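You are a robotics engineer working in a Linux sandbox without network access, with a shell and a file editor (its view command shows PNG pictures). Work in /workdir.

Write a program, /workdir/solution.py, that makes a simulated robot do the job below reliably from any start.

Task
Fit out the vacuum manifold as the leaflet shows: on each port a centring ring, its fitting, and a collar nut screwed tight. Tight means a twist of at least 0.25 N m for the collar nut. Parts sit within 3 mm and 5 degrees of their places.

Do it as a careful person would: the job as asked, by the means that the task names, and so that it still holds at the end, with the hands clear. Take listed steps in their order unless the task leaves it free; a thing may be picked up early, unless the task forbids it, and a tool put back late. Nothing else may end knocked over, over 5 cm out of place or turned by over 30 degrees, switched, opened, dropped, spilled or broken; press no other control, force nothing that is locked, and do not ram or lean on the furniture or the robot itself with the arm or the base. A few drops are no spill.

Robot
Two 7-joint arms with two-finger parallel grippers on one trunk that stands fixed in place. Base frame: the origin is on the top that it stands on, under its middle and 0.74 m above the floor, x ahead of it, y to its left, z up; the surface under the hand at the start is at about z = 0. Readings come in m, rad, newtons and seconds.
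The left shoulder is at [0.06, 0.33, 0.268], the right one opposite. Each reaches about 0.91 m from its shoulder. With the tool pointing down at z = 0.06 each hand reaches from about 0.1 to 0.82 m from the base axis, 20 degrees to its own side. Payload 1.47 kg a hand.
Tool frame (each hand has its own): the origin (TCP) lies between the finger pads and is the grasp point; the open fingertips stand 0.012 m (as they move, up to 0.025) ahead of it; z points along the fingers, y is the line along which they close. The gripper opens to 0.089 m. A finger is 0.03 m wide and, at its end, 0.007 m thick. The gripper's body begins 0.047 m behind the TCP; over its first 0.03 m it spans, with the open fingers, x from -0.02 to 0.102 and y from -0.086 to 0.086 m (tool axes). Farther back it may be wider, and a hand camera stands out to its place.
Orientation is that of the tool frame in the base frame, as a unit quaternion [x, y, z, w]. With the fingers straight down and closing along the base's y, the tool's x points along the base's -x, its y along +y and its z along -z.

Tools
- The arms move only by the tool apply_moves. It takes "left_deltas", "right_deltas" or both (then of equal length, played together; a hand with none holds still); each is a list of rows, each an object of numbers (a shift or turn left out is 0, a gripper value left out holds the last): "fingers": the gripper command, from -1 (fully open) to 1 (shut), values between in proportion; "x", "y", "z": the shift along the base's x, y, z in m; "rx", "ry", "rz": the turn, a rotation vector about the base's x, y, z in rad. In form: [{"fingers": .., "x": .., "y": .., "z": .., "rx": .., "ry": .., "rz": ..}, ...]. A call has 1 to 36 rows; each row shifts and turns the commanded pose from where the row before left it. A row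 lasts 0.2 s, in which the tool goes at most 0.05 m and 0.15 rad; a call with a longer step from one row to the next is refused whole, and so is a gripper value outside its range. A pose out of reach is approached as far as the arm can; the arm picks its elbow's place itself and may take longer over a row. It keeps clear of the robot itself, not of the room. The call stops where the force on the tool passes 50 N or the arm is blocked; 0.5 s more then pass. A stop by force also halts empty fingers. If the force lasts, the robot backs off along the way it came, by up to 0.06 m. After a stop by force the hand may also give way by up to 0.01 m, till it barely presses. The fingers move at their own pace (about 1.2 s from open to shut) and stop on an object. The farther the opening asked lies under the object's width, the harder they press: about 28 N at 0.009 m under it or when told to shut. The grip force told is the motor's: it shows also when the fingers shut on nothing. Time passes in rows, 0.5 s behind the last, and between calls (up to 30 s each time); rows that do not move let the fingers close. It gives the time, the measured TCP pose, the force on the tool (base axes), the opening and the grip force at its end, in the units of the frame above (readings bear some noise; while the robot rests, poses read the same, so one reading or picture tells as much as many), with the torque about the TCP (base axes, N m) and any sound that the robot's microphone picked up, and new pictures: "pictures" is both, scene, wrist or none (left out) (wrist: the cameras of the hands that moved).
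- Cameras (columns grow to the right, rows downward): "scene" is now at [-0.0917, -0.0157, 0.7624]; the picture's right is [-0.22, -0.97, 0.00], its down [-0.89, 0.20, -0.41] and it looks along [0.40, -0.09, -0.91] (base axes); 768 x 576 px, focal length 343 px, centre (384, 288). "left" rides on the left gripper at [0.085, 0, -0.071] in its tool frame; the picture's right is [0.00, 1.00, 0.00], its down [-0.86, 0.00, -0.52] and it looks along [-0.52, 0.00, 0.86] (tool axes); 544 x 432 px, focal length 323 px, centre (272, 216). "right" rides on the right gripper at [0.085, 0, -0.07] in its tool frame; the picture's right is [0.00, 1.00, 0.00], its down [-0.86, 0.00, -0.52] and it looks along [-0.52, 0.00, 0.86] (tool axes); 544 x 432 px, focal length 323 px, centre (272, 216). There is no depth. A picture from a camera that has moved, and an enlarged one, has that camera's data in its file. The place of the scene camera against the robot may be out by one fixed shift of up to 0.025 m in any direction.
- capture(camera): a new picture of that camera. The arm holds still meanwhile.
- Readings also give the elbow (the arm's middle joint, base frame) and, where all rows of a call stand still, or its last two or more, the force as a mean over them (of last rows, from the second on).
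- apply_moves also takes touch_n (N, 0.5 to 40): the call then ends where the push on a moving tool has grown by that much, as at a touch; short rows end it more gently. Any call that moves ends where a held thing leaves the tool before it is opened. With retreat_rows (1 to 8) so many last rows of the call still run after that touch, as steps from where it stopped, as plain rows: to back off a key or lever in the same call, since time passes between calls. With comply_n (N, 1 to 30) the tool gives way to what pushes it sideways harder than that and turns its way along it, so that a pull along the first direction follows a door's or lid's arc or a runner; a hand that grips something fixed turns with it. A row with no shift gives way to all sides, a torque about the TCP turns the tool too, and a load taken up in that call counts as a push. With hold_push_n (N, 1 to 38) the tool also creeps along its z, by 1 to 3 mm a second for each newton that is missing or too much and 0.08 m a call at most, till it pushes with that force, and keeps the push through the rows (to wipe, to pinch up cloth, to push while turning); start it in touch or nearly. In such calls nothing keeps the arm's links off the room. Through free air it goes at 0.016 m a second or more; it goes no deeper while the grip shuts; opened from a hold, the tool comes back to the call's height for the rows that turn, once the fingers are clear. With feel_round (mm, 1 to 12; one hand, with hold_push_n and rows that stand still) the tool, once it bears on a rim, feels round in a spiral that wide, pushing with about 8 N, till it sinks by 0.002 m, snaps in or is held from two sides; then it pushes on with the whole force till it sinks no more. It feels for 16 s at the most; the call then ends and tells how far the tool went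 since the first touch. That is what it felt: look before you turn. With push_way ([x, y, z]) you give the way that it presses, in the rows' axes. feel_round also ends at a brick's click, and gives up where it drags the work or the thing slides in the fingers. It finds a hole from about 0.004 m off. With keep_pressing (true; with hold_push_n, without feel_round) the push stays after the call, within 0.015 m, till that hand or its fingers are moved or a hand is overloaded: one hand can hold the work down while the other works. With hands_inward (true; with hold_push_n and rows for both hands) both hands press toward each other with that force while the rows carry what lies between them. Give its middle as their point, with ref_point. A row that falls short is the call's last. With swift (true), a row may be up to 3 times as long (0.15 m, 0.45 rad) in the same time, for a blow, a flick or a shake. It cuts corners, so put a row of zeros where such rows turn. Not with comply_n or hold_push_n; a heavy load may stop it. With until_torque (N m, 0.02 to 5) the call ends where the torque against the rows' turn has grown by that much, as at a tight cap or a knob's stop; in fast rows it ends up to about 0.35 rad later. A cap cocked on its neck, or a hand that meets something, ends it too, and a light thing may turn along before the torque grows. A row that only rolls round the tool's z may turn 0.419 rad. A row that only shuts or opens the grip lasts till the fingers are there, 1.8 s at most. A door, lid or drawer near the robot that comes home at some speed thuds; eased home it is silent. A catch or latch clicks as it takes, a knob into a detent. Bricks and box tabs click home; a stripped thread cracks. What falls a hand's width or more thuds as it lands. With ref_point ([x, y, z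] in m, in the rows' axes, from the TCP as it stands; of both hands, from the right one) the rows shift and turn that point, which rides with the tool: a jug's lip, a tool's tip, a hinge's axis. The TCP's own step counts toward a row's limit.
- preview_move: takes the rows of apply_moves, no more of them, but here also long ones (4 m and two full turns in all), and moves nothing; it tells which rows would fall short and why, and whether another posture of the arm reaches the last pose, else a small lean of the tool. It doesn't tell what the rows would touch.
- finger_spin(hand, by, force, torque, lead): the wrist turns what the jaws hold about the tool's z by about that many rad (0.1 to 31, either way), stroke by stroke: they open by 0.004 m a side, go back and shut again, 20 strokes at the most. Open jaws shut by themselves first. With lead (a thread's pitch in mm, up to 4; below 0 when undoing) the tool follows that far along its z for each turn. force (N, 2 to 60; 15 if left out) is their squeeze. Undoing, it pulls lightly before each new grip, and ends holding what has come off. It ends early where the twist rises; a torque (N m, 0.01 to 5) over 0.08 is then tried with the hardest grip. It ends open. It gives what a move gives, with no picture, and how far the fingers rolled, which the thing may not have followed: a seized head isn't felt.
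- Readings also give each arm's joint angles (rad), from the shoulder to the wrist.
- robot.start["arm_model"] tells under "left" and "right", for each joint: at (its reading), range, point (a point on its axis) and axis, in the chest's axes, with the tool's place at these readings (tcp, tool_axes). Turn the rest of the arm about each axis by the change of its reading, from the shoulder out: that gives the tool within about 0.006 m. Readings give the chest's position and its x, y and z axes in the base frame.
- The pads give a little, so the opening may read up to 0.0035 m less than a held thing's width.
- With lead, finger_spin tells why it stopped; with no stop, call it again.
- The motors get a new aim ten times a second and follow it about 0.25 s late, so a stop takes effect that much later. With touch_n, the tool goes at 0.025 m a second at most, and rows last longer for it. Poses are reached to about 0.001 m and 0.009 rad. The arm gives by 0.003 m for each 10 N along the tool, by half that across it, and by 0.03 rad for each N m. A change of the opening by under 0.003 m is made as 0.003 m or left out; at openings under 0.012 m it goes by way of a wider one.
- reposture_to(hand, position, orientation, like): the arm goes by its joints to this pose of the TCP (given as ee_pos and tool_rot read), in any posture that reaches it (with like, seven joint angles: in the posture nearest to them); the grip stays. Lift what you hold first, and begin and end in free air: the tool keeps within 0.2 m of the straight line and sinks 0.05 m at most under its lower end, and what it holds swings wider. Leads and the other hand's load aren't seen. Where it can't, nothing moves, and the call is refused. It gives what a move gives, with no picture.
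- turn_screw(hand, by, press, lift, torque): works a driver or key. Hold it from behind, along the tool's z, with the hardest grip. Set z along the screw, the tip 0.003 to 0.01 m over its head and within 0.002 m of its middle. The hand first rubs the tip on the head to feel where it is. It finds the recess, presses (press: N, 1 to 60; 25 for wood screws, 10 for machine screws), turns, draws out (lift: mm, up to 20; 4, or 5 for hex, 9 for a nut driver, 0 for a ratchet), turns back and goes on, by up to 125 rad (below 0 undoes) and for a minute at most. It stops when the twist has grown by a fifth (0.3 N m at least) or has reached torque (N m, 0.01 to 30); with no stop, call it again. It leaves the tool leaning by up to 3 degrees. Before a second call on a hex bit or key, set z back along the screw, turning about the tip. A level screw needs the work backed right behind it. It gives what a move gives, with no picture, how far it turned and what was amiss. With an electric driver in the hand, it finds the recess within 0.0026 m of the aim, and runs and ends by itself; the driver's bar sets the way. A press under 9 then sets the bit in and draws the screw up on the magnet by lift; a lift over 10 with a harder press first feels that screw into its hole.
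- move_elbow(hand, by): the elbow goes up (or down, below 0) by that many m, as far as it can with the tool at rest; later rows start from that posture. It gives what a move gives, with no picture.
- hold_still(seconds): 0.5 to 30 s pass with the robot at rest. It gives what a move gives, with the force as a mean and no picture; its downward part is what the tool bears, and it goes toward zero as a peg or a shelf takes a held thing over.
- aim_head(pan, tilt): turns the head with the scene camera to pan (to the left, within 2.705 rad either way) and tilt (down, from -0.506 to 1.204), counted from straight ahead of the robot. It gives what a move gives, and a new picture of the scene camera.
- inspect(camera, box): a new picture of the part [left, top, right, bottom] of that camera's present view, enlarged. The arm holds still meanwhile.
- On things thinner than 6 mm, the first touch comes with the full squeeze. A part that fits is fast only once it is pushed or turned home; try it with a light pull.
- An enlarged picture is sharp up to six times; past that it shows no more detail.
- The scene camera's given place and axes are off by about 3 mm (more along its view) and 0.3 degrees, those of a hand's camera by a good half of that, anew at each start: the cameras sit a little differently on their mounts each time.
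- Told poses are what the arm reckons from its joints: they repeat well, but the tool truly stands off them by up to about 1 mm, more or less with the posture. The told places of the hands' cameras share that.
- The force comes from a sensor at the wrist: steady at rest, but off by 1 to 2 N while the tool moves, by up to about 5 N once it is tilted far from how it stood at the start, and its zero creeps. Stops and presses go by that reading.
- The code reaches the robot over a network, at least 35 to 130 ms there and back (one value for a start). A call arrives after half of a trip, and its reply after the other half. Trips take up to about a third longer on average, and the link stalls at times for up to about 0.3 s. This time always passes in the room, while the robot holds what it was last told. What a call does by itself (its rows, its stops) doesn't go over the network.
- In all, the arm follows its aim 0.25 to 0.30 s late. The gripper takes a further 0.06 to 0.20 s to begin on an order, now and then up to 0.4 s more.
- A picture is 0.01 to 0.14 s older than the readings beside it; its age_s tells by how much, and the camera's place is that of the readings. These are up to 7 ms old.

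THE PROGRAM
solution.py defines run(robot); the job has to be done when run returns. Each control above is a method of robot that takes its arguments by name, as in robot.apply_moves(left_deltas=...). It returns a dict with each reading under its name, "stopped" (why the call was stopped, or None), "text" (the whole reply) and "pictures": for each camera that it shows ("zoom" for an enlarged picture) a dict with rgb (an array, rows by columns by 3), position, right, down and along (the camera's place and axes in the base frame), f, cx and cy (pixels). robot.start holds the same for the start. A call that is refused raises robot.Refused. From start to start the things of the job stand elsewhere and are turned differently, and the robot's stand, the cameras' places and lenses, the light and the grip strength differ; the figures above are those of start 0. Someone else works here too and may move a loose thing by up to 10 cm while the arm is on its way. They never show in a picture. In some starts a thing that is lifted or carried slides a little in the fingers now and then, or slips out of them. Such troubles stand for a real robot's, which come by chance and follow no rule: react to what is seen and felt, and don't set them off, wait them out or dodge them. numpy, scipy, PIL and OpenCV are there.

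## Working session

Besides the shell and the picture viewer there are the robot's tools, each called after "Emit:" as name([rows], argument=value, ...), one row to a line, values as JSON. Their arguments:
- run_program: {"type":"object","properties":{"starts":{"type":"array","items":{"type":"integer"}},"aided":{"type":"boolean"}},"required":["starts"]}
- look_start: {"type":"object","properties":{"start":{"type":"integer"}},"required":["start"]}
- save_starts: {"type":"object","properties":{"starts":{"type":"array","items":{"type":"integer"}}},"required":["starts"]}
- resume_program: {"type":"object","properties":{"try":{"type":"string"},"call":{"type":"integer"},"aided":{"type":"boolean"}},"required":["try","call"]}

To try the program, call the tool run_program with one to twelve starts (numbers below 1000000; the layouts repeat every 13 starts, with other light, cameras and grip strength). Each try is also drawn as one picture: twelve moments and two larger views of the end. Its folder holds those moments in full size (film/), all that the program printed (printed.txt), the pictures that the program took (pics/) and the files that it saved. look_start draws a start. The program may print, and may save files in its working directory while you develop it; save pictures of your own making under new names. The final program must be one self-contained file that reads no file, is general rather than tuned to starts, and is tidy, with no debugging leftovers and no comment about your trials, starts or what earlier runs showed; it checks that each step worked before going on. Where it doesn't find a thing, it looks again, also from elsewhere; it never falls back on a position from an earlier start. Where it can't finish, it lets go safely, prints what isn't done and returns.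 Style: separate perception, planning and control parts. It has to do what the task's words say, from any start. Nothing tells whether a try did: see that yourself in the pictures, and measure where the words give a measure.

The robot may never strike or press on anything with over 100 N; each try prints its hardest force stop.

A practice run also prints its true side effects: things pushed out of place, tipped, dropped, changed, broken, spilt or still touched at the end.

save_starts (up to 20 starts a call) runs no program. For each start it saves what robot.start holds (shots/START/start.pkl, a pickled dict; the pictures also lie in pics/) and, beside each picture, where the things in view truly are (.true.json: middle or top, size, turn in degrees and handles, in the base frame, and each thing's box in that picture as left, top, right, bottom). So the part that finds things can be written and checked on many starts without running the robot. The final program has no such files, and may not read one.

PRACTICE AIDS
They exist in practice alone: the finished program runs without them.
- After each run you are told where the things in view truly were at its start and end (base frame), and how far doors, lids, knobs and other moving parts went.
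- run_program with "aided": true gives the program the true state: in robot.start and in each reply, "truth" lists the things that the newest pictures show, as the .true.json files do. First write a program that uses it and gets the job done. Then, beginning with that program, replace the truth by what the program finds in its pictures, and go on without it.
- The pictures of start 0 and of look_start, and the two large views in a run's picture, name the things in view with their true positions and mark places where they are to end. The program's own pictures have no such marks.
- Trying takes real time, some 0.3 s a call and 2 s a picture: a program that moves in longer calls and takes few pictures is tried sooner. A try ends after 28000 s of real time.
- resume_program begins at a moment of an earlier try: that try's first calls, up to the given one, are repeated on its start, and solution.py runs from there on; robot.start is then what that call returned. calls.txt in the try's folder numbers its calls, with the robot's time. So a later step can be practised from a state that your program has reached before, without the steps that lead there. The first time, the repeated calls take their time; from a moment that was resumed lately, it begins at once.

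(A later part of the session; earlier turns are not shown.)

```bash
cd /workdir && cat src/p0_geometry.py src/p1_perception.py
```

```text
"""Fit out the vacuum manifold: a centring ring, a fitting and a tight collar nut on each port.

The file has five parts: geometry, perception, planning, control and the job itself.
Lengths are in metres and angles in radians, but part outlines are in millimetres.
"""
import copy
import itertools
from contextlib import suppress
from dataclasses import dataclass, field, replace
from functools import cached_property, lru_cache

import cv2
import numpy as np
from scipy import ndimage
from scipy.optimize import least_squares
from scipy.spatial.transform import Rotation

# ======================================================================================
# Geometry: poses, the parts and the gripper
# ======================================================================================

X, Y, Z = np.eye(3)


def turn(vector):
    return Rotation.from_rotvec(vector).as_matrix()


def rotation_vector(matrix):
    return Rotation.from_matrix(matrix).as_rotvec()


def norm(vectors):
    return np.linalg.norm(vectors, axis=-1)


def unit(vectors):
    return vectors / np.maximum(norm(vectors), 1e-12)[..., None]


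def wrap(angle):
    return (angle + np.pi) % (2 * np.pi) - np.pi


def heading(angle):
    return np.stack([np.cos(angle), np.sin(angle), np.zeros_like(angle)], -1)


def bearing(vector):
    return np.arctan2(vector[1], vector[0])


def level(vector):
    return vector * (1, 1, 0)


def angle_between(a, b):
    return np.arctan2(norm(np.cross(a, b)), a @ b)


def swing(a, b):
    """The shortest rotation that takes direction a to direction b."""
    axis = np.cross(a, b)
    return turn((unit(axis) if norm(axis) > 1e-9 else X) * angle_between(a, b))


def grid(*axes):
    return np.stack(np.meshgrid(*axes, indexing="ij"), -1).reshape(-1, len(axes))


def ramp(values, zero, one):
    return np.clip((values - zero) / (one - zero), 0, 1)


@dataclass(eq=False)
class Pose:
    p: np.ndarray
    R: np.ndarray = field(default_factory=lambda: np.eye(3))

    def __matmul__(self, other):
        if isinstance(other, Pose):
            return Pose(self.R @ other.p + self.p, self.R @ other.R)
        return other @ self.R.T + self.p

    def inverse(self):
        back = np.linalg.inv(self.R)
        return Pose(-back @ self.p, back)

    def shifted(self, by):
        return Pose(self.p + by, self.R)

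    def turned(self, matrix, about):
        return Pose(about + matrix @ (self.p - about), matrix @ self.R)

    @property
    def axis(self):
        return self.R[:, 2]


BENCH, BLACK, DARK, BRASS, BLUE, PALE, MIRROR = range(7)


class Shape:
    """A solid of revolution about z with its foot at z = 0.

    Each outline row holds a radius, a height, the finish of the face that runs on to the
    next row, and whether this corner shows as a line even where it is no silhouette.
    `cue` is the finish to search for. `grip` holds the gripped diameter, the height of the
    grip on the axis and how far the fingertips reach past that point.
    """

    def __init__(self, name, cue, grip, outline):
        self.name, self.cue = name, cue
        self.width, self.waist, self.overlap = grip[0] / 1000, Z * grip[1] / 1000, grip[2] / 1000
        rows = np.array(outline, float)
        self.corners = rows[:, :2] / 1000
        self.sides = np.roll(self.corners, -1, 0) - self.corners
        self.normals = unit(self.sides[:, ::-1] * (1, -1))
        self.finish, self.creased = rows[:, 2].astype(int), rows[:, 3] > 0
        self.radius, self.height = self.corners.max(0)
        self.middle = Z * self.height / 2
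        self.extent = np.hypot(self.radius, self.height / 2)
        spokes = heading(np.linspace(0, 2 * np.pi, 16, endpoint=False))
        outer = cv2.convexHull(self.corners.astype(np.float32))[:, 0]
        self.hull = np.concatenate([spokes * r + Z * z for r, z in outer if r > 0])

    def cast(self, eye, rays):
        """For each ray the multiple of it at which it meets the solid, and the face it meets."""
        (r, z), (dr, dz) = self.corners.T, self.sides.T
        dx, dy, up = rays.T[:, :, None]
        flat = dz == 0
        with np.errstate(all="ignore"):
            slope = dr / dz
            base = r + slope * (eye[2] - z)
            a = dx * dx + dy * dy - (slope * up) ** 2
            b = eye[0] * dx + eye[1] * dy - base * slope * up
            c = eye[0] ** 2 + eye[1] ** 2 - base ** 2
            t = np.where(flat, (z - eye[2]) / up, (-b - np.sign(dz) * np.sqrt(b * b - a * c)) / a)
            along = np.where(flat, (np.hypot(eye[0] + t * dx, eye[1] + t * dy) - r) / dr,
                             (eye[2] + t * up - z) / dz)
            t = np.where((along >= 0) & (along <= 1) & (t > 0), t, np.inf)
        return t.min(1), t.argmin(1)

    def lines(self, eye, spacing=0.0015):
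        """Points on the creases and silhouettes that show from `eye`, and their tangents."""
        points, tangents = [], []
        for k, (r, z) in enumerate(self.corners):
            spokes = heading(np.linspace(0, 2 * np.pi, int(2 * np.pi * r / spacing), endpoint=False))
            sight = np.c_[spokes @ eye - r, np.full(len(spokes), eye[2] - z)]
            shows = self.creased[k] | ((sight @ self.normals[k] > 0) != (sight @ self.normals[k - 1] > 0))
            points.append(spokes[shows] * r + Z * z)
            tangents.append(np.cross(Z, spokes[shows]))
            dr, dz = self.sides[k]
            grazing = (r + (eye[2] - z) * dr / dz) / (norm(eye[:2]) + 1e-9) if dz > 0.0025 else 1
            for side in (-1, 1) if abs(grazing) < 1 else ():
                spoke = heading(bearing(eye) + side * np.arccos(grazing))
                foot, edge = spoke * r + Z * z, spoke * dr + Z * dz
                count = int(norm(np.cross(edge, unit(eye - foot))) / spacing)
                points.append(foot + np.outer((np.arange(count) + 0.5) / max(count, 1), edge))
                tangents.append(np.tile(unit(edge), (count, 1)))
        points, tangents = np.concatenate(points), np.concatenate(tangents)
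        reach, _ = self.cast(eye, points - eye)
        seen = (1 - reach) * norm(points - eye) < 0.0005
        return points[seen], tangents[seen]


FLANGE = [(0, 5, MIRROR, 0), (13.8, 5, MIRROR, 0), (13.8, 0, MIRROR, 1), (17.3, 0, MIRROR, 0),
          (18, 0.7, MIRROR, 1), (18, 7.2, PALE, 1), (17.2, 8, PALE, 0), (11, 8, MIRROR, 0)]
RING = Shape("centring ring", BLACK, (36, 7, 3.5), [
    (9.9, 0, PALE, 1), (11.65, 0, MIRROR, 1), (12.6, 1, MIRROR, 0), (12.6, 4, BLACK, 0),
    (16.5, 4, BLACK, 0), (18, 5.5, BLACK, 0), (18, 8.5, BLACK, 0), (16.5, 10, BLACK, 0),
    (12.6, 10, MIRROR, 0), (12.6, 13, MIRROR, 0), (11.65, 14, PALE, 1), (9.9, 14, MIRROR, 1)])
PLUG = Shape("vent plug", DARK, (25.5, 33, 11), FLANGE + [
    (11, 14.2, BRASS, 0), (12, 14.2, BRASS, 1), (12, 28.7, BRASS, 1), (6, 28.7, BRASS, 0),
    (6, 34.4, DARK, 0), (12.7, 34.4, DARK, 0), (12.8, 45.1, DARK, 0), (12.1, 46.9, DARK, 0),
    (3.2, 47, BRASS, 1), (0, 47, MIRROR, 0)])
SENSOR = Shape("vacuum sensor", BLUE, (27, 33, 11), FLANGE + [
    (11, 14, BLUE, 0), (12.4, 14, BLUE, 0), (13.4, 15.2, BLUE, 0), (13.4, 25.7, PALE, 1),
    (13.4, 36.1, BLUE, 1), (13.4, 47.6, BLUE, 0), (11.9, 49.2, BLUE, 0), (5.9, 49.2, DARK, 1),
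    (5.9, 52, DARK, 0), (0, 52, MIRROR, 0)])
NOZZLE = Shape("hose nozzle", PALE, (16, 31, 11), FLANGE + [
    (11, 14, PALE, 0), (8.3, 14, MIRROR, 0), (8.2, 45.3, MIRROR, 0), (6.55, 48, PALE, 1),
    (5.05, 48, BLACK, 1), (0, 48, MIRROR, 0)])
NUT = Shape("collar nut", BRASS, (50, 13, 6), [
    (21, 0, BRASS, 1), (24.2, 0, BRASS, 1), (24.9, 0.9, BRASS, 0), (25, 25.2, BRASS, 0),
    (24.2, 26, BRASS, 1), (14.9, 26, MIRROR, 1), (15, 23.7, MIRROR, 0), (15.8, 23, BRASS, 0),
    (21, 23, BRASS, 0)])
PORT = Shape("port", BLACK, (40, 8, 0), [
    (0, 0, MIRROR, 0), (20, 0, MIRROR, 0), (20, 15, MIRROR, 0), (19, 16, PALE, 1),
    (13.8, 16, BLACK, 1), (13.8, 1, BLACK, 0), (0, 1, MIRROR, 0)])

FITTINGS = {"VENT": PLUG, "GAUGE": SENSOR, "HOSE": NOZZLE}
LOOSE_SHAPES = (RING, PLUG, SENSOR, NOZZLE, NUT)
PORTS = range(len(FITTINGS))
PORT_SPACING = 0.090
TUBE_HEIGHT = 0.038
PORT_TOP = 0.076
# The height of each part's foot over the bench when it is home.
SEAT = {PORT: PORT_TOP - PORT.height, RING: 0.072, PLUG: 0.082, SENSOR: 0.082, NOZZLE: 0.082,
        NUT: 0.067}
THREAD_PITCH = 0.002
THREAD_LENGTH = 0.006

FULL_OPENING = 0.089
FINGER_HALF_WIDTH = 0.015


def fingertip(opening):
    """How far the fingertips stand ahead of the TCP; they swing forward as they shut."""
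    return np.interp(opening, (0.022, 0.036, 0.049, 0.067, 0.089),
                     (0.025, 0.0241, 0.0228, 0.0194, 0.012))


def finger_boxes(opening):
    """Low and high corners, in the tool frame, of the boxes round the fingers and their links."""
    tip, inner, half = fingertip(opening), opening / 2, FINGER_HALF_WIDTH + 0.0005
    one_side = np.array([[(-half, inner, tip - 0.040), (half, inner + 0.007, tip)],
                         [(-0.009, inner, tip - 0.040), (0.009, inner + 0.013, tip - 0.008)],
                         [(-0.014, inner, tip - 0.056), (0.014, inner + 0.022, tip - 0.040)],
                         [(-0.014, inner, -0.085), (0.014, 0.053 + 0.75 * inner, tip - 0.056)]])
    return np.concatenate([one_side, one_side * (1, -1, 1)])


BODY_BOXES = np.array([[(-0.026, -0.052, -0.080), (0.026, 0.052, -0.047)],
                       [(-0.034, -0.052, -0.150), (0.034, 0.052, -0.080)],
                       [(-0.040, -0.045, -0.220), (0.040, 0.045, -0.150)],
                       [(-0.058, -0.022, -0.125), (-0.030, 0.022, -0.078)],
                       [(0.030, -0.006, -0.125), (0.075, 0.006, -0.085)],
                       [(0.070, -0.014, -0.100), (0.108, 0.014, -0.062)]])


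@dataclass(eq=False)
class Block:
    """A box with rounded upright edges; without length and width it is a cylinder."""
    pose: Pose
    height: float
    radius: float = 0.0
    half_sides: tuple = (0.0, 0.0)

    def distance(self, points):
        local = (points - self.pose.p) @ self.pose.R
        aside = norm(np.maximum(abs(local[..., :2]) - self.half_sides, 0)) - self.radius
        return np.maximum(aside, abs(local[..., 2] - self.height / 2) - self.height / 2)

    @property
    def middle(self):
        return self.pose @ (Z * self.height / 2)

    @property
    def hull(self):
        spokes = heading((np.arange(16) + 0.5) * np.pi / 8)
        foot = spokes * self.radius + np.sign(spokes) * (*self.half_sides, 0)
        return self.pose @ np.concatenate([foot, foot + Z * self.height])


# The camera post with its foot and bracket, and the bases of the arms.
ROBOT_STAND = [Block(Pose(np.array([0.0, 0.0, 0.0])), 0.09, radius=0.05),
               Block(Pose(np.array([-0.01, 0.0, 0.09])), 0.017, half_sides=(0.09, 0.026)),
               Block(Pose(np.array([-0.008, 0.0, 0.1])), 0.7, half_sides=(0.023, 0.015)),
               *(Block(Pose(np.array([0.06, y, 0.0])), 0.33, radius=0.063) for y in (0.33, -0.33))]
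# The room that the shoulders may take up as they turn.
SHOULDERS = [Block(Pose(np.array([0.06, y, 0.2])), 0.3, radius=0.13) for y in (0.33, -0.33)]
# ======================================================================================
# Perception: finding and measuring the round parts in the hand cameras' pictures
# ======================================================================================

FIXED = 1e-6  # the slack of a quantity that is taken as known


def log_colours(rgb):
    """Lightness, warmth and greenness; exposure and colour cast only add constants to them."""
    r, g, b = np.moveaxis(np.log(rgb + 4), -1, 0)
    return np.stack([(r + g + b) / 3, r - b, g - (r + b) / 2], -1)


def bench_colour(rgb):
    """The log colour of the blue-grey bench, or None if too little of it shows."""
    small = cv2.resize(rgb.astype(np.float32), None, fx=0.25, fy=0.25, interpolation=cv2.INTER_AREA)
    colours = log_colours(small).reshape(-1, 3)
    light, warm, green = colours.T
    bluish = colours[(warm > -0.65) & (warm < -0.04) & (abs(green - 0.03) < 0.08) & (light > 3.6)]
    if len(bluish) < 0.12 * len(colours):
        return None
    warmth = np.percentile(bluish[:, 1], 12)
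    for _ in range(4):
        alike = bluish[np.argsort(abs(bluish[:, 1] - warmth))[:len(colours) // 10]]
        warmth = np.median(alike[:, 1])
    return np.median(bluish[abs(bluish[:, 1] - warmth) < 0.1], 0)


@dataclass(eq=False)
class Camera:
    """A pinhole camera; the columns of its pose are right, down and along."""
    pose: Pose
    f: float
    centre: np.ndarray
    size: tuple

    def depth(self, points):
        return (points - self.pose.p) @ self.pose.axis

    def project(self, points):
        local = (points - self.pose.p) @ self.pose.R
        return self.centre + self.f * local[..., :2] / np.maximum(local[..., 2:], 1e-3)

    def rays(self, pixels):
        flat = (pixels - self.centre) / self.f
        return flat @ self.pose.R[:, :2].T + self.pose.axis

    def at_height(self, pixels, z):
        rays = self.rays(pixels)
        return self.pose.p + rays * (z - self.pose.p[2]) / np.minimum(rays[..., 2:], -1e-3)

    def cover(self, solids, margin=0):
        """The mask of the pixels that convex solids, each given by its points, take up."""
        mask = np.zeros(self.size, np.uint8)
        for points in solids:
            if self.depth(points).min() > 0.005:
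                outline = cv2.convexHull(np.round(self.project(points)).astype(np.int32))
                cv2.fillConvexPoly(mask, outline, 1)
        return cv2.dilate(mask, np.ones((2 * margin + 1,) * 2, np.uint8)) > 0

    def past_fingers(self, tool, opening):
        """The mask of the pixels that the fingers leave free."""
        boxes = [tool @ grid(*box.T) for box in finger_boxes(opening)]
        return ~self.cover(boxes, int(0.008 * self.f))


def look_up(image, pixels):
    """The image's values at these pixels, zero outside of it."""
    column, row = np.moveaxis(np.round(pixels).astype(int), -1, 0)
    inside = (row >= 0) & (row < image.shape[0]) & (column >= 0) & (column < image.shape[1])
    return image[row * inside, column * inside] * inside


class View:
    """One picture, with the finishes and the edges that show in it."""

    def __init__(self, rgb, camera, bench, open_pixels):
        self.rgb, self.camera, self.bench = rgb.astype(np.float32), camera, bench
        self.open = open_pixels

    def without(self, solids):
        """The same picture with the pixels of these solids left out."""
        view = copy.copy(self)
        view.open = self.open & ~self.camera.cover(solids, int(0.006 * self.camera.f))
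        return view

    def shows(self, points):
        return look_up(self.open, self.camera.project(points))

    @cached_property
    def colours(self):
        return np.moveaxis(log_colours(cv2.GaussianBlur(self.rgb, (0, 0), 0.8)) - self.bench, -1, 0)

    @cached_property
    def finishes(self):
        """For each finish, how well each pixel agrees with it, from 0 to 1."""
        light, warm, green = self.colours
< truncated lines 360-605 >
... shape.middle)[2])]
    return distinct(part for part in matches if part.merit > PLAUSIBLE)


def distinct(parts):
    """The best of each bunch of parts that claim the same room."""
    kept = []
    for part in sorted(parts, key=lambda part: -part.merit):
        if all(norm(part.middle - other.middle) > 0.03 for other in kept):
            kept.append(part)
    return kept


def find_held(view, tool, load, opening):
    """The load, in the tool frame, after any sliding or swinging between the fingers."""
    shape = load.shape
    roundness, squash = (opening / RING.width, 0.02) if shape is RING else (1, FIXED)
    hand = tool @ Pose(np.zeros(3), np.diag([1, roundness, 1]))

    def fitted(pose, slack):
        pose, support = fit_edges(view, shape, hand @ pose, slack, tool.R, 0.004, squash)
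        pose = tool.inverse() @ pose
        return Part(shape, Pose(pose.p, swing(Z, unit(pose.axis))), support=support)

    moved = Part(shape, load.pose, support=0.0)
    for pitch, slide in sorted(grid(np.arange(-3, 4) * 0.15, (0, 0.005, 0.01)), key=lambda way: norm(way / (30, 1))):
        guess = load.pose.turned(turn(Y * pitch), load.pose @ shape.waist).shifted(Z * slide)
        moved = max(moved, fitted(guess, (0.004, 0.003, 0.002, 0.002, 0.1, FIXED)), key=lambda part: part.support)
        if moved.support > 0.8:
            break
    if abs(moved.middle[2] - load.middle[2]) > 0.0018 or angle_between(moved.pose.axis, load.pose.axis) > 0.035:
        return moved
    start = load.pose.shifted(level(moved.middle - load.middle))
    return fitted(start, (0.004, 0.003, FIXED, FIXED, FIXED, FIXED))


def lettering(word, width, height):
    """The word in dark capitals of this size on a pale ground."""
    sheet = np.zeros((120, 480), np.uint8)
    cv2.putText(sheet, word, (10, 100), cv2.FONT_HERSHEY_SIMPLEX, 3, 255, 10)
    left, top, wide, high = cv2.boundingRect(sheet)
    ink = cv2.resize(sheet[top:top + high, left:left + wide], (width, height), interpolation=cv2.INTER_AREA)
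    return cv2.GaussianBlur(255 - np.pad(ink, 3).astype(np.float32), (0, 0), 1)


class Manifold:
    """The manifold, with its origin under the middle port and y along the row of ports."""

    def __init__(self, pose):
        self.pose = pose
        self.stacks = [[PORT] for _ in FITTINGS]
        self.label_scores = np.zeros((len(FITTINGS), len(FITTINGS)))

    @classmethod
    def among(cls, ports):
        """The manifold, if three of the things that look like ports stand in a row as its ports do."""
        places = sorted((level(port.middle) for port in ports), key=lambda place: -place[1])
        for first, middle, last in itertools.permutations(places, 3):
            if abs(norm(first - last) - 2 * PORT_SPACING) < 0.01 and norm(first + last - 2 * middle) < 0.015:
                return cls(Pose((first + last) / 2, turn(Z * (bearing(first - last) - np.pi / 2))))
        return None

    def layers(self, port):
        """All that belongs on this port, from the bottom up."""
        return [PORT, RING, FITTINGS[self.names[port]], NUT]

    def missing(self):
        """The ports and shapes of the parts that are not yet home, in the leaflet's order."""
        return [(port, self.layers(port)[layer]) for layer in (1, 2, 3)
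                for port, stack in enumerate(self.stacks) if layer >= len(stack)]

    def home(self, port, shape):
        """The part as it sits on this port when it is home."""
        return Part(shape, Pose(self.pose @ np.array([0, (1 - port) * PORT_SPACING, SEAT[shape]])))

    def stack(self, port):
        return [self.home(port, shape) for shape in self.stacks[port]]

    def body(self):
        """Blocks for the plate, the labels and saddles on it, the tube and its end flanges."""
        plate = [Block(self.pose, height, half_sides=(half, 0.131)) for height, half in ((0.009, 0.036), (0.015, 0.031), (0.03, 0.025))]
        tube = [Block(self.pose @ Pose(np.array([0, start, TUBE_HEIGHT]), swing(Z, Y)), length, radius)
                for start, length, radius in ((-0.131, 0.01, 0.028), (-0.121, 0.242, 0.02), (0.121, 0.01, 0.028))]
        return plate + tube

    def towers(self, finished=False):
        """Blocks round the ports and all that stands or is to stand on them, which is slim above the nuts."""
        blocks = []
        for port in PORTS:
            stack = self.layers(port) if finished else self.stacks[port]
            foot = Pose(level(self.home(port, PORT).middle) + Z * TUBE_HEIGHT)
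            top, radius = max(SEAT[shape] + shape.height for shape in stack), max(shape.radius for shape in stack)
            blocks += [Block(foot, min(top, SEAT[NUT] + NUT.height) - TUBE_HEIGHT, radius),
                       Block(foot, top - TUBE_HEIGHT, SENSOR.width / 2)]
        return blocks

    def port_under(self, part):
        """The port on which the part lies, if any."""
        for port in PORTS:
            if part.middle[2] > PORT_TOP and norm(level(part.middle - self.home(port, PORT).middle)) < 0.025:
                return port
        return None

    def past_fitting(self, view, port):
        """The view without the body of this port's fitting, which hides some of its nut."""
        fitting = self.home(port, self.layers(port)[2])
        return view.without([fitting.pose @ (fitting.shape.hull * (0.75, 0.75, 0.8) + Z * 0.011)])

    def match(self, view, port, shape):
        """What the view shows of such a part, upright on this port."""
        return best_match(view, shape, [self.home(port, shape).pose])

    def uppermost(self, view, port):
        """The part that lies on top on this port, however it lies."""
        matches = []
        for shape in self.layers(port)[:len(self.stacks[port]) + 1]:
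            home = self.home(port, shape)
            perched = [home.pose.turned(swing(Z, axis), home.middle).shifted(Z * 0.005) for axis in (Z, *leaning(0.2, 6))]
            for poses in ([home.pose], perched):
                matches.append(best_match(self.past_fitting(view, port) if shape is NUT else view, shape, poses,
                                          refine=match_freely))
        return max(matches, key=lambda part: part.merit - 0.5 * part.tilt)

    def read_labels(self, view):
        """Rate each name against each of the sloping labels on the camera's side."""
        side = np.sign((self.pose.inverse() @ view.camera.pose.p)[0])
        down, right = np.array([0.75 * side, 0, -0.66]), side * Y
        rows, columns = np.arange(-0.016, 0.016, 0.0005), np.arange(-0.03, 0.03, 0.0005)
        for port, scores in enumerate(self.label_scores):
            points = grid(rows, columns) @ [down, right] + (0.03 * side, (1 - port) * PORT_SPACING, 0.014)
            pixels = view.camera.project(self.pose @ points).reshape(len(rows), -1, 2)
            label = cv2.remap(view.rgb.mean(2), pixels.astype(np.float32), None, cv2.INTER_CUBIC)
            for k, word in enumerate(FITTINGS):
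                for width, height in itertools.product(range(80, 94, 2), (16, 19, 22)):
                    fit = cv2.matchTemplate(label, lettering(word, width, height), cv2.TM_CCOEFF_NORMED)
                    scores[k] = max(scores[k], fit.max())

    @property
    def names(self):
        """The ports' names by their labels, or None while these are not legible."""
        order = max(itertools.permutations(PORTS), key=lambda order: self.label_scores[PORTS, order].sum())
        return [list(FITTINGS)[k] for k in order] if self.label_scores[PORTS, order].mean() > 0.55 else None


class Eye:
    """A hand camera: makes views of its pictures and learns how it truly sits on its mount."""

    MOUNT_SLACK = np.array([0.0015, 0.0015, 0.002, 0.003, 0.003, 0.003])

    def __init__(self):
        self.correction = Pose(np.zeros(3))
        self.calibrated = False
        self.bench = np.array([4.5, -0.3, 0.03])

    def view(self, picture, tool, opening, enlarged=False):
        axes = Rotation.from_matrix(np.c_[picture["right"], picture["down"], picture["along"]])
        camera = Camera(Pose(np.array(picture["position"]), axes.as_matrix()) @ self.correction, picture["f"],
                        np.array([picture["cx"], picture["cy"]]) - 0.5, picture["rgb"].shape[:2])
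        bench = None if enlarged else bench_colour(picture["rgb"])
        if bench is not None:
            self.bench = bench
        return View(picture["rgb"], camera, self.bench, camera.past_fingers(tool, opening))

    def calibrate(self, sightings, frame):
        """Fit the mount to sightings, each a camera pose, a landmark and where that seemed to be.

        The landmarks are given in a level frame that is roughly known; gives it as it then is.
        """
        told = [pose @ self.correction.inverse() for pose, _, _ in sightings]
        sights = [pose.inverse() @ seen for pose, _, seen in sightings]
        marks = np.array([mark for _, mark, _ in sightings])

        def mount_and_frame(x):
            slip = x[:6] * self.MOUNT_SLACK
            return Pose(slip[:3], turn(slip[3:])), frame @ Pose(level(x[6:]) / 1000, turn(Z * x[6:] / 100))

        def misfit(x):
            correction, placed = mount_and_frame(x)
            eyes = np.array([pose @ correction.p for pose in told])
            rays = np.array([pose @ correction @ sight for pose, sight in zip(told, sights)]) - eyes
            points = eyes + rays * ((marks - eyes) / rays[:, 2:])[:, 2:]
            return np.r_[(points - placed @ marks)[:, :2].ravel() / 0.0004, x[:6]]

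        self.correction, placed = mount_and_frame(least_squares(misfit, np.zeros(9), loss="soft_l1", f_scale=2).x)
        self.calibrated = True
        return placed


class BenchMap:
    """For each cell of the bench, how tall an unknown thing there could be and how well it was searched."""

    CELL, TALLEST = 0.01, 0.28
    CORNER, SIZE = np.array([-0.3, -1.2, 0.0]), (130, 240)

    def __init__(self):
        self.cells = (self.CORNER + self.CELL * grid(*map(np.arange, self.SIZE), [0])).reshape(*self.SIZE, 3)
        self.ceiling = np.full(self.SIZE, self.TALLEST)
        self.unsearched = np.ones(self.SIZE)
        for block in ROBOT_STAND:
            self.ceiling[block.distance(self.cells + Z * block.pose.p[2]) < 0.02] = 0

    def at(self, layer, points):
        return look_up(layer, (points - self.CORNER)[..., 1::-1] / self.CELL)

    def carve(self, view, known):
        """Lower the ceiling to every line of sight that reaches the bare bench."""
        bare = ndimage.binary_erosion(view.bare_bench(known), iterations=2)
        for height in np.arange(0, self.TALLEST, 0.02):
            if height < view.camera.pose.p[2] - 0.08:
                free = look_up(bare, view.camera.project(self.cells + Z * height))
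                self.ceiling[free] = np.minimum(self.ceiling[free], height)
        searched = self.in_sight(view.camera, view.open, self.cells)
        empty = look_up(bare, view.camera.project(self.cells))
        self.unsearched[searched] *= np.where(empty, 0.05, 0.5)[searched]

    @staticmethod
    def in_sight(camera, open_pixels, cells):
        """Whether a part on each cell would show whole, and large enough to be known."""
        return (look_up(open_pixels, camera.project(cells)) & look_up(open_pixels, camera.project(cells + Z * 0.05))
                & (norm(cells - camera.pose.p) < min(0.56, 1.6 * camera.pose.p[2])))


class Scene:
    """All that is known of the bench: the manifold, the loose parts and the free room.

    `astray` holds, for each shape of which a part went missing, where that was last known to be.
    """

    def __init__(self):
        self.manifold, self.ports, self.loose, self.map, self.astray = None, [], [], BenchMap(), {}

    def parts(self, shape):
        return [part for part in self.loose if part.shape is shape]

    def blocks(self):
        """The known things on the bench."""
        fixed = self.manifold.body() + self.manifold.towers() if self.manifold else []
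        return fixed + [part.block for part in self.loose]

    def forget(self, part):
        self.loose = [known for known in self.loose if known is not part]

    def lose(self, part):
        """Note that the part may now lie anywhere, and any way up."""
        self.forget(part)
        self.map.unsearched[:] = 1
        self.astray[part.shape] = part.middle

    def attitudes(self, shape):
        return [resting(shape, Z)] + (fallen_poses(shape) if shape in self.astray else [])

    def observe(self, view, magnify):
        """Bring all up to date from a view; `magnify` gives an enlarged view of some points."""
        if not self.manifold:
            self.ports = distinct(self.ports + find_parts(view, PORT, [Pose(Z * SEAT[PORT])]))
            self.manifold = Manifold.among(self.ports)
        bench = view.without([block.hull for block in self.manifold.towers()] if self.manifold else [])
        seen = distinct(part for shape in LOOSE_SHAPES for part in find_parts(bench, shape, self.attitudes(shape)))
        self.loose = [part for part in self.loose if not self.has_gone(bench, part)]
        for part in seen:
            if bench.shows(part.hull).mean() > 0.7:
                self.note(part, magnify)
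        self.map.carve(view, [block.hull for block in self.blocks()])

    def hides(self, part, eye):
        """Whether other things stand between the eye and the part."""
        sights = np.linspace(eye, part.hull, 25)
        others = [block for block in self.blocks() + ROBOT_STAND if block.pose is not part.pose]
        return np.any([block.distance(sights) < 0 for block in others], (0, 1)).mean() > 0.15

    def has_gone(self, view, part):
        eye = view.camera.pose.p
        if not view.shows(part.hull).all() or norm(part.middle - eye) > 0.3 or self.hides(part, eye):
            return False
        return Template(view.camera, part.shape, part.pose, False).likeness(view, np.zeros((1, 3)))[0] < 0.15

    def note(self, part, magnify):
        """Move a known part to where it now shows, or take up a new one after a closer look."""
        for known in self.parts(part.shape):
            if norm(known.middle - part.middle) < 0.01 and angle_between(known.pose.axis, part.pose.axis) < 0.3:
                known.pose = known.pose.shifted(level(part.middle - known.middle))
                return
        view = magnify(part.hull)
        blob = view.camera.project(Template(view.camera, part.shape, part.pose, False).anchor)
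        upright = best_match(view, part.shape, [resting(part.shape, Z)], blob)
        part = best_match(view, part.shape, [part.pose, *self.attitudes(part.shape)], blob)
        if part.tilt < 0.1:
            part = upright
        rivals = [known for known in self.loose if norm(known.middle - part.middle) < 0.03]
        if part.merit > max([CERTAIN] + [rival.merit for rival in rivals if rival.shape is not part.shape]):
            self.loose = [known for known in self.loose if known not in rivals] + [part]
```

```bash
cd /workdir && sed -n 95,350p src/p1_perception.py
```

```text
    def finishes(self):
        """For each finish, how well each pixel agrees with it, from 0 to 1."""
        light, warm, green = self.colours
        brass = ramp(warm, 0.42, 0.62) * ramp(green, 0.01, 0.08)
        blue = ramp(warm, -0.2, -0.42)
        plain = (1 - brass) * (1 - blue) * ramp(abs(green), 0.25, 0.15)
        black = ramp(light - np.clip(warm, 0, 0.3), -0.55, -0.85) * plain
        dark = np.maximum(black, ramp(light, 0.0, -0.2) * ramp(warm, 0.14, 0.24) * plain)
        pale = ramp(light + 2 * np.clip(warm, -0.1, 0.3), 0.3, 0.6) * plain
        bench = ramp(abs(warm), 0.24, 0.12) * ramp(abs(green), 0.14, 0.07)
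        return {BENCH: bench, BLACK: black, DARK: dark, BRASS: brass, BLUE: blue, PALE: pale}

    @cached_property
    def slopes(self):
        fine = log_colours(cv2.GaussianBlur(self.rgb, (0, 0), 0.7) + 40)
        coarse = log_colours(cv2.GaussianBlur(self.rgb, (0, 0), 1.1) + 40)
        channels = np.dstack([fine[..., 0], 0.6 * coarse[..., 1]])
        return np.dstack([cv2.Sobel(channels, cv2.CV_32F, *way, scale=1 / 8) for way in ((1, 0), (0, 1))])

    def contrast(self, pixels, normals):
        """The edge strength at pixels[i, j] across normals[i]."""
        slopes = cv2.remap(self.slopes, pixels.astype(np.float32), None, cv2.INTER_CUBIC)
        return norm(slopes[..., :2] * normals[:, None, :1] + slopes[..., 2:] * normals[:, None, 1:])

    def nearest_edges(self, pixels, normals, reach):
        """How far along each normal the likeliest edge lies; NaN where there is none in reach."""
        offsets = np.arange(-np.ceil(reach) - 1, np.ceil(reach) + 1.1, 0.5)
        profile = self.contrast(pixels[:, None] + offsets[:, None] * normals[:, None], normals)
        before, here, after = profile[:, :-2], profile[:, 1:-1], profile[:, 2:]
        peaks = (here > before) & (here >= after) & (here > 0.018)
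        merit = peaks * np.sqrt(here) * np.exp(-(offsets[1:-1] / reach) ** 2)
        best = np.arange(len(pixels)), merit.argmax(1)
        bend = np.minimum(before[best] - 2 * here[best] + after[best], -1e-9)
        found = offsets[1:-1][best[1]] + 0.25 * (before[best] - after[best]) / bend
        return np.where(peaks[best], found, np.nan)

    def bare_bench(self, known):
        """The mask of the pixels that show the bench, its tape, or only the known solids on it."""
        light, warm, green = self.colours
        mat = (abs(warm - 0.2) < 0.2) & (green > 0.12) & (green < 0.35) & (light > -0.8)
        top = ((self.finishes[BENCH] > 0.5) & (light > -1.0) & (light < 0.45)) | mat
        top = ndimage.median_filter(top.astype(np.uint8), 5) > 0
        labels, _ = ndimage.label(ndimage.binary_opening(top, iterations=2))
        top = (np.bincount(labels.ravel())[labels] > 1500) & (labels > 0)
        tape = ndimage.binary_dilation(self.finishes[BRASS] > 0.3) & ndimage.binary_dilation(top, iterations=12)
        bare = (top | tape | self.camera.cover(known, 5)).astype(np.uint8)
        return (cv2.morphologyEx(bare, cv2.MORPH_CLOSE, np.ones((7, 7), np.uint8)) > 0) & self.open


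@dataclass(eq=False)
class Part:
    """A part as seen: `likeness` rates its colours and `support` its edges, each from 0 to 1."""
    shape: Shape
    pose: Pose
    likeness: float = 1.0
    support: float = 1.0

    @property
    def middle(self):
        return self.pose @ self.shape.middle

    @property
    def hull(self):
        return self.pose @ self.shape.hull

    @property
    def block(self):
        return Block(self.pose, self.shape.height, self.shape.radius)

    @property
    def tilt(self):
        return angle_between(self.pose.axis, Z)

    @property
    def merit(self):
        return self.likeness + self.support


class Template:
    """The finishes that a shape in some pose would show to a camera, as points in space."""

    def __init__(self, camera, shape, pose, on_bench, cells=28):
        middle, back = pose @ shape.middle, pose.inverse()
        across = swing(Z, middle - camera.pose.p)[:, :2]
        steps = np.linspace(-1.25, 1.25, cells) * shape.extent
        rays = middle + grid(steps, steps) @ across.T - camera.pose.p
        reach, face = shape.cast(back @ camera.pose.p, rays @ back.R.T)
        hit = np.isfinite(reach)
        points = camera.pose.p + rays * np.where(hit, reach, 1)[:, None]
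        finish = np.where(hit, shape.finish[face], MIRROR)
        if pose.axis[2] < 0.8:  # on a fallen part, bare metal is pale where it mirrors the ceiling
            normals = (unit(level(back @ points)) * shape.normals[face, :1] + Z * shape.normals[face, 1:]) @ pose.R.T
            upward = unit(rays - 2 * normals * np.sum(rays * normals, 1, keepdims=True))[:, 2]
            finish = np.where(hit & (finish >= PALE), np.where(upward > 0.4, PALE, MIRROR), finish)
        if on_bench:
            gap = ndimage.distance_transform_edt(~hit.reshape(cells, cells)).ravel()
            finish[(gap > 1) & (gap < 3.5)] = BENCH
        self.groups = {f: points[finish == f] for f in range(MIRROR) if np.sum(finish == f) > 2}
        self.anchor = self.groups.get(shape.cue, points[hit]).mean(0)

    def likeness(self, view, shifts):
        """How well the picture agrees with the template at each of these shifts."""
        total = weights = 0
        for finish, points in self.groups.items():
            pixels = view.camera.project(points + shifts[:, None])
            seen = look_up(view.open, pixels)
            agreement = np.where(seen, look_up(view.finishes[finish], pixels), 0.45).mean(1)
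            weight = min(len(points), 60) ** 0.5
            total, weights = total + weight * np.log(agreement + 0.05), weights + weight
        return np.exp(total / weights) - 0.05


def traced(view, shape, pose):
    """The shape's lines as the view should show them: points, their pixels and pixel normals."""
    points, tangents = shape.lines(pose.inverse() @ view.camera.pose.p)
    pixels = view.camera.project(pose @ points)
    along = unit(view.camera.project(pose @ (points + 1e-4 * tangents)) - pixels)
    seen = look_up(view.open, pixels)
    return (pose @ points)[seen], pixels[seen], along[seen, ::-1] * (1, -1), seen.mean()


def fit_edges(view, shape, pose, slack, axes=np.eye(3), search=0.003, squash=FIXED):
    """Move the pose until the shape's lines lie on the picture's edges.

    `slack` tells how far the pose may be off along and about the columns of `axes`, and the
    lines are first sought within `search` along the two loosest of them. `squash` is the share
    by which the shape may give along the second column.
    Gives the pose and the share of the lines that found an edge.
    """
    camera, slack = view.camera, np.array([*slack, squash])
    points, pixels, normals, share = traced(view, shape, pose)
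    if share < 0.35:
        return pose, 0.0
    scale = camera.f / camera.depth(pose @ shape.middle)
    steps = np.linspace(-search, search, 2 * int(np.clip(search * scale, 3, 14)) + 1)
    shifts = np.zeros((len(steps) ** 2, 3))
    shifts[:, np.argsort(-slack[:3], kind="stable")[:2]] = grid(steps, steps)
    every = len(points) // 120 + 1
    strength = view.contrast(camera.project(points[::every, None] + shifts @ axes.T), normals[::every])
    merit = np.sqrt(strength).mean(0) * (1 - 0.04 * norm(shifts / slack[:3]) ** 2)
    change = np.r_[shifts[merit.argmax()], 0, 0, 0, 0]
    pose = pose.shifted(axes @ change[:3])
    for reach in np.maximum(np.array([1.5, 1.2, 0.9, 0.7, 0.5, 0.5]) * 1e-3 * scale, 1.2):
        points, pixels, normals, share = traced(view, shape, pose)
        if share < 0.35:
            return pose, 0.0
        misses = np.nan_to_num(view.nearest_edges(pixels, normals, reach), nan=1e3)
        middle, across = pose @ shape.middle, np.outer(axes[:, 1], axes[:, 1])
        motions = [*axes.T, *(np.cross(axis, points - middle) for axis in axes.T), (points - middle) @ across]
        slopes = np.stack([np.sum((camera.project(points + 1e-5 * motion) - pixels) * normals, 1)
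                           for motion in motions], 1) / 1e-5
        weights = 0.3 / (1 + (misses / (0.7 * reach)) ** 2) ** 2
        step = np.linalg.solve((slopes.T * weights) @ slopes + np.diag(slack ** -2),
                               (slopes.T * weights) @ misses - change / slack ** 2)
        change += step
        pose = pose.turned(turn(axes @ step[3:6]) + step[6] * across, middle).shifted(axes @ step[:3])
    return pose, float(np.mean(abs(misses - slopes @ step) < max(0.7, 0.0004 * scale)))


def resting(shape, axis):
    """The shape with its axis this way and its middle over the origin, touching the bench."""
    pose = Pose(np.zeros(3), swing(Z, axis))
    return pose.shifted(-level(pose @ shape.middle) - Z * (pose @ shape.hull)[:, 2].min())


def leaning(angle, count):
    """So many directions all round that lean by this angle from straight up."""
    return np.sin(angle) * heading(np.arange(count) * 2 * np.pi / count) + np.cos(angle) * Z


@lru_cache
def fallen_poses(shape):
    """The ways in which a part can come to rest on the bench, apart from upright."""
    if shape is RING:
        return [resting(shape, axis) for axis in (*leaning(np.pi / 2, 16)[:8], *leaning(0.5, 6))]
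    lying = min(np.arange(np.pi / 2, 1.9, 0.02), key=lambda angle: (resting(shape, leaning(angle, 1)[0]) @ shape.middle)[2])
    return [resting(shape, axis) for axis in (-Z, *leaning(lying, 16), *leaning(0.5, 6))]


def blobs(view, finish, height, limit=18):
    """Pixels at the middles of part-sized patches of a finish; first those with the bench all round."""
    camera, cell = view.camera, 0.003
    span, size = 1.5 * (camera.pose.p[2] - height), (0.016 if finish == BRASS else 0.011) / cell
    steps = np.arange(-span, span, cell)
    pixels = camera.project(level(camera.pose.p) + grid(steps, steps, [height])).reshape(len(steps), -1, 2)

    def from_above(image, blur):
        return cv2.GaussianBlur(look_up(image * view.open, pixels).astype(np.float32), (0, 0), blur)

    response = from_above(view.finishes[finish], size) - 0.8 * from_above(view.finishes[finish], 2.2 * size)
    bench = from_above(view.finishes[BENCH] * (1 - view.finishes[PALE]), 2.2 * size)
    peaks = (response == ndimage.maximum_filter(response, 7)) & (response > 0.13 - 0.1 * bench)
    return pixels[peaks][np.argsort(-(response * bench)[peaks])[:limit]]


def match_colours(view, shape, pose, blob=None, steps=(0.003, 0.001)):
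    """Slide the pose level, from the blob's pixel if one is given, to where the colours fit best."""
    camera, shift = view.camera, np.zeros(3)
    if blob is not None:
        middle = pose @ shape.middle
        pose = pose.shifted(camera.at_height(blob, middle[2]) - middle)
    template = Template(camera, shape, pose, on_bench=np.min(pose @ shape.hull @ Z) < 0.001)
    if blob is not None:
        shift = camera.at_height(blob, template.anchor[2]) - template.anchor
    for step in steps:
        shifts = shift + grid(*[step * np.arange(-3, 4)] * 2, [0])
        likeness = template.likeness(view, shifts) - norm(shifts - shift)
        shift = shifts[likeness.argmax()]
        if likeness.max() < 0.35:
            break
    return Part(shape, pose.shifted(shift), float(likeness.max()), 0.0)


def match_resting(view, part):
    """The part fitted to the edges, with its lowest point kept as high as it is. Upright ones stay so."""
    if part.likeness < 0.45:
        return part
    shape, standing = part.shape, abs(part.pose.axis[2]) > 0.9999
    pose, support = fit_edges(view, shape, part.pose, (0.01, 0.01, 0.001, *[0.005 if standing else 0.2] * 3))
    rest = resting(shape, (part.pose if standing else pose).axis).shifted(Z * part.hull[:, 2].min())
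    middle = view.camera.at_height(view.camera.project(pose @ shape.middle), (rest @ shape.middle)[2])
    return Part(shape, rest.shifted(level(middle)), part.likeness, support)


def match_freely(view, part):
    """The part fitted to the edges, with its height and its tilt measured too."""
    if part.likeness < 0.45:
        return part
    pose, support = fit_edges(view, part.shape, part.pose, (0.01, 0.01, 0.005, 0.2, 0.2, 0.2))
    return Part(part.shape, pose, part.likeness, support)


def best_match(view, shape, poses, blob=None, refine=match_resting):
    """The best part that shows near one of these poses, or at the blob in such an attitude."""
    likeliest = sorted((match_colours(view, shape, pose, blob) for pose in poses), key=lambda part: -part.likeness)
    in_place = [match_colours(view, shape, poses[0], steps=[0.0005])] if blob is None else []
    best = max((refine(view, part) for part in likeliest[:6] + in_place), key=lambda part: part.merit)
    if best.support and abs(best.pose.axis[2]) < 0.8:
        turned = [best.pose.turned(turn(Z * yaw), best.middle) for yaw in (*np.arange(-3, 4) * 0.08, np.pi)]
        best = max((refine(view, match_colours(view, shape, pose)) for pose in turned), key=lambda part: part.merit)
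    return best


PLAUSIBLE, CERTAIN = 1.0, 1.5  # merits of a part in a whole picture and in an enlarged one


def find_parts(view, shape, poses):
    """All that looks like a part of this shape, in the attitude and at the height of one of the poses."""
    matches = [best_match(view, shape, poses, blob) for blob in blobs(view, shape.cue, (poses[0] @ shape.middle)[2])]
    return distinct(part for part in matches if part.merit > PLAUSIBLE)


def distinct(parts):
    """The best of each bunch of parts that claim the same room."""
    kept = []
    for part in sorted(parts, key=lambda part: -part.merit):
```

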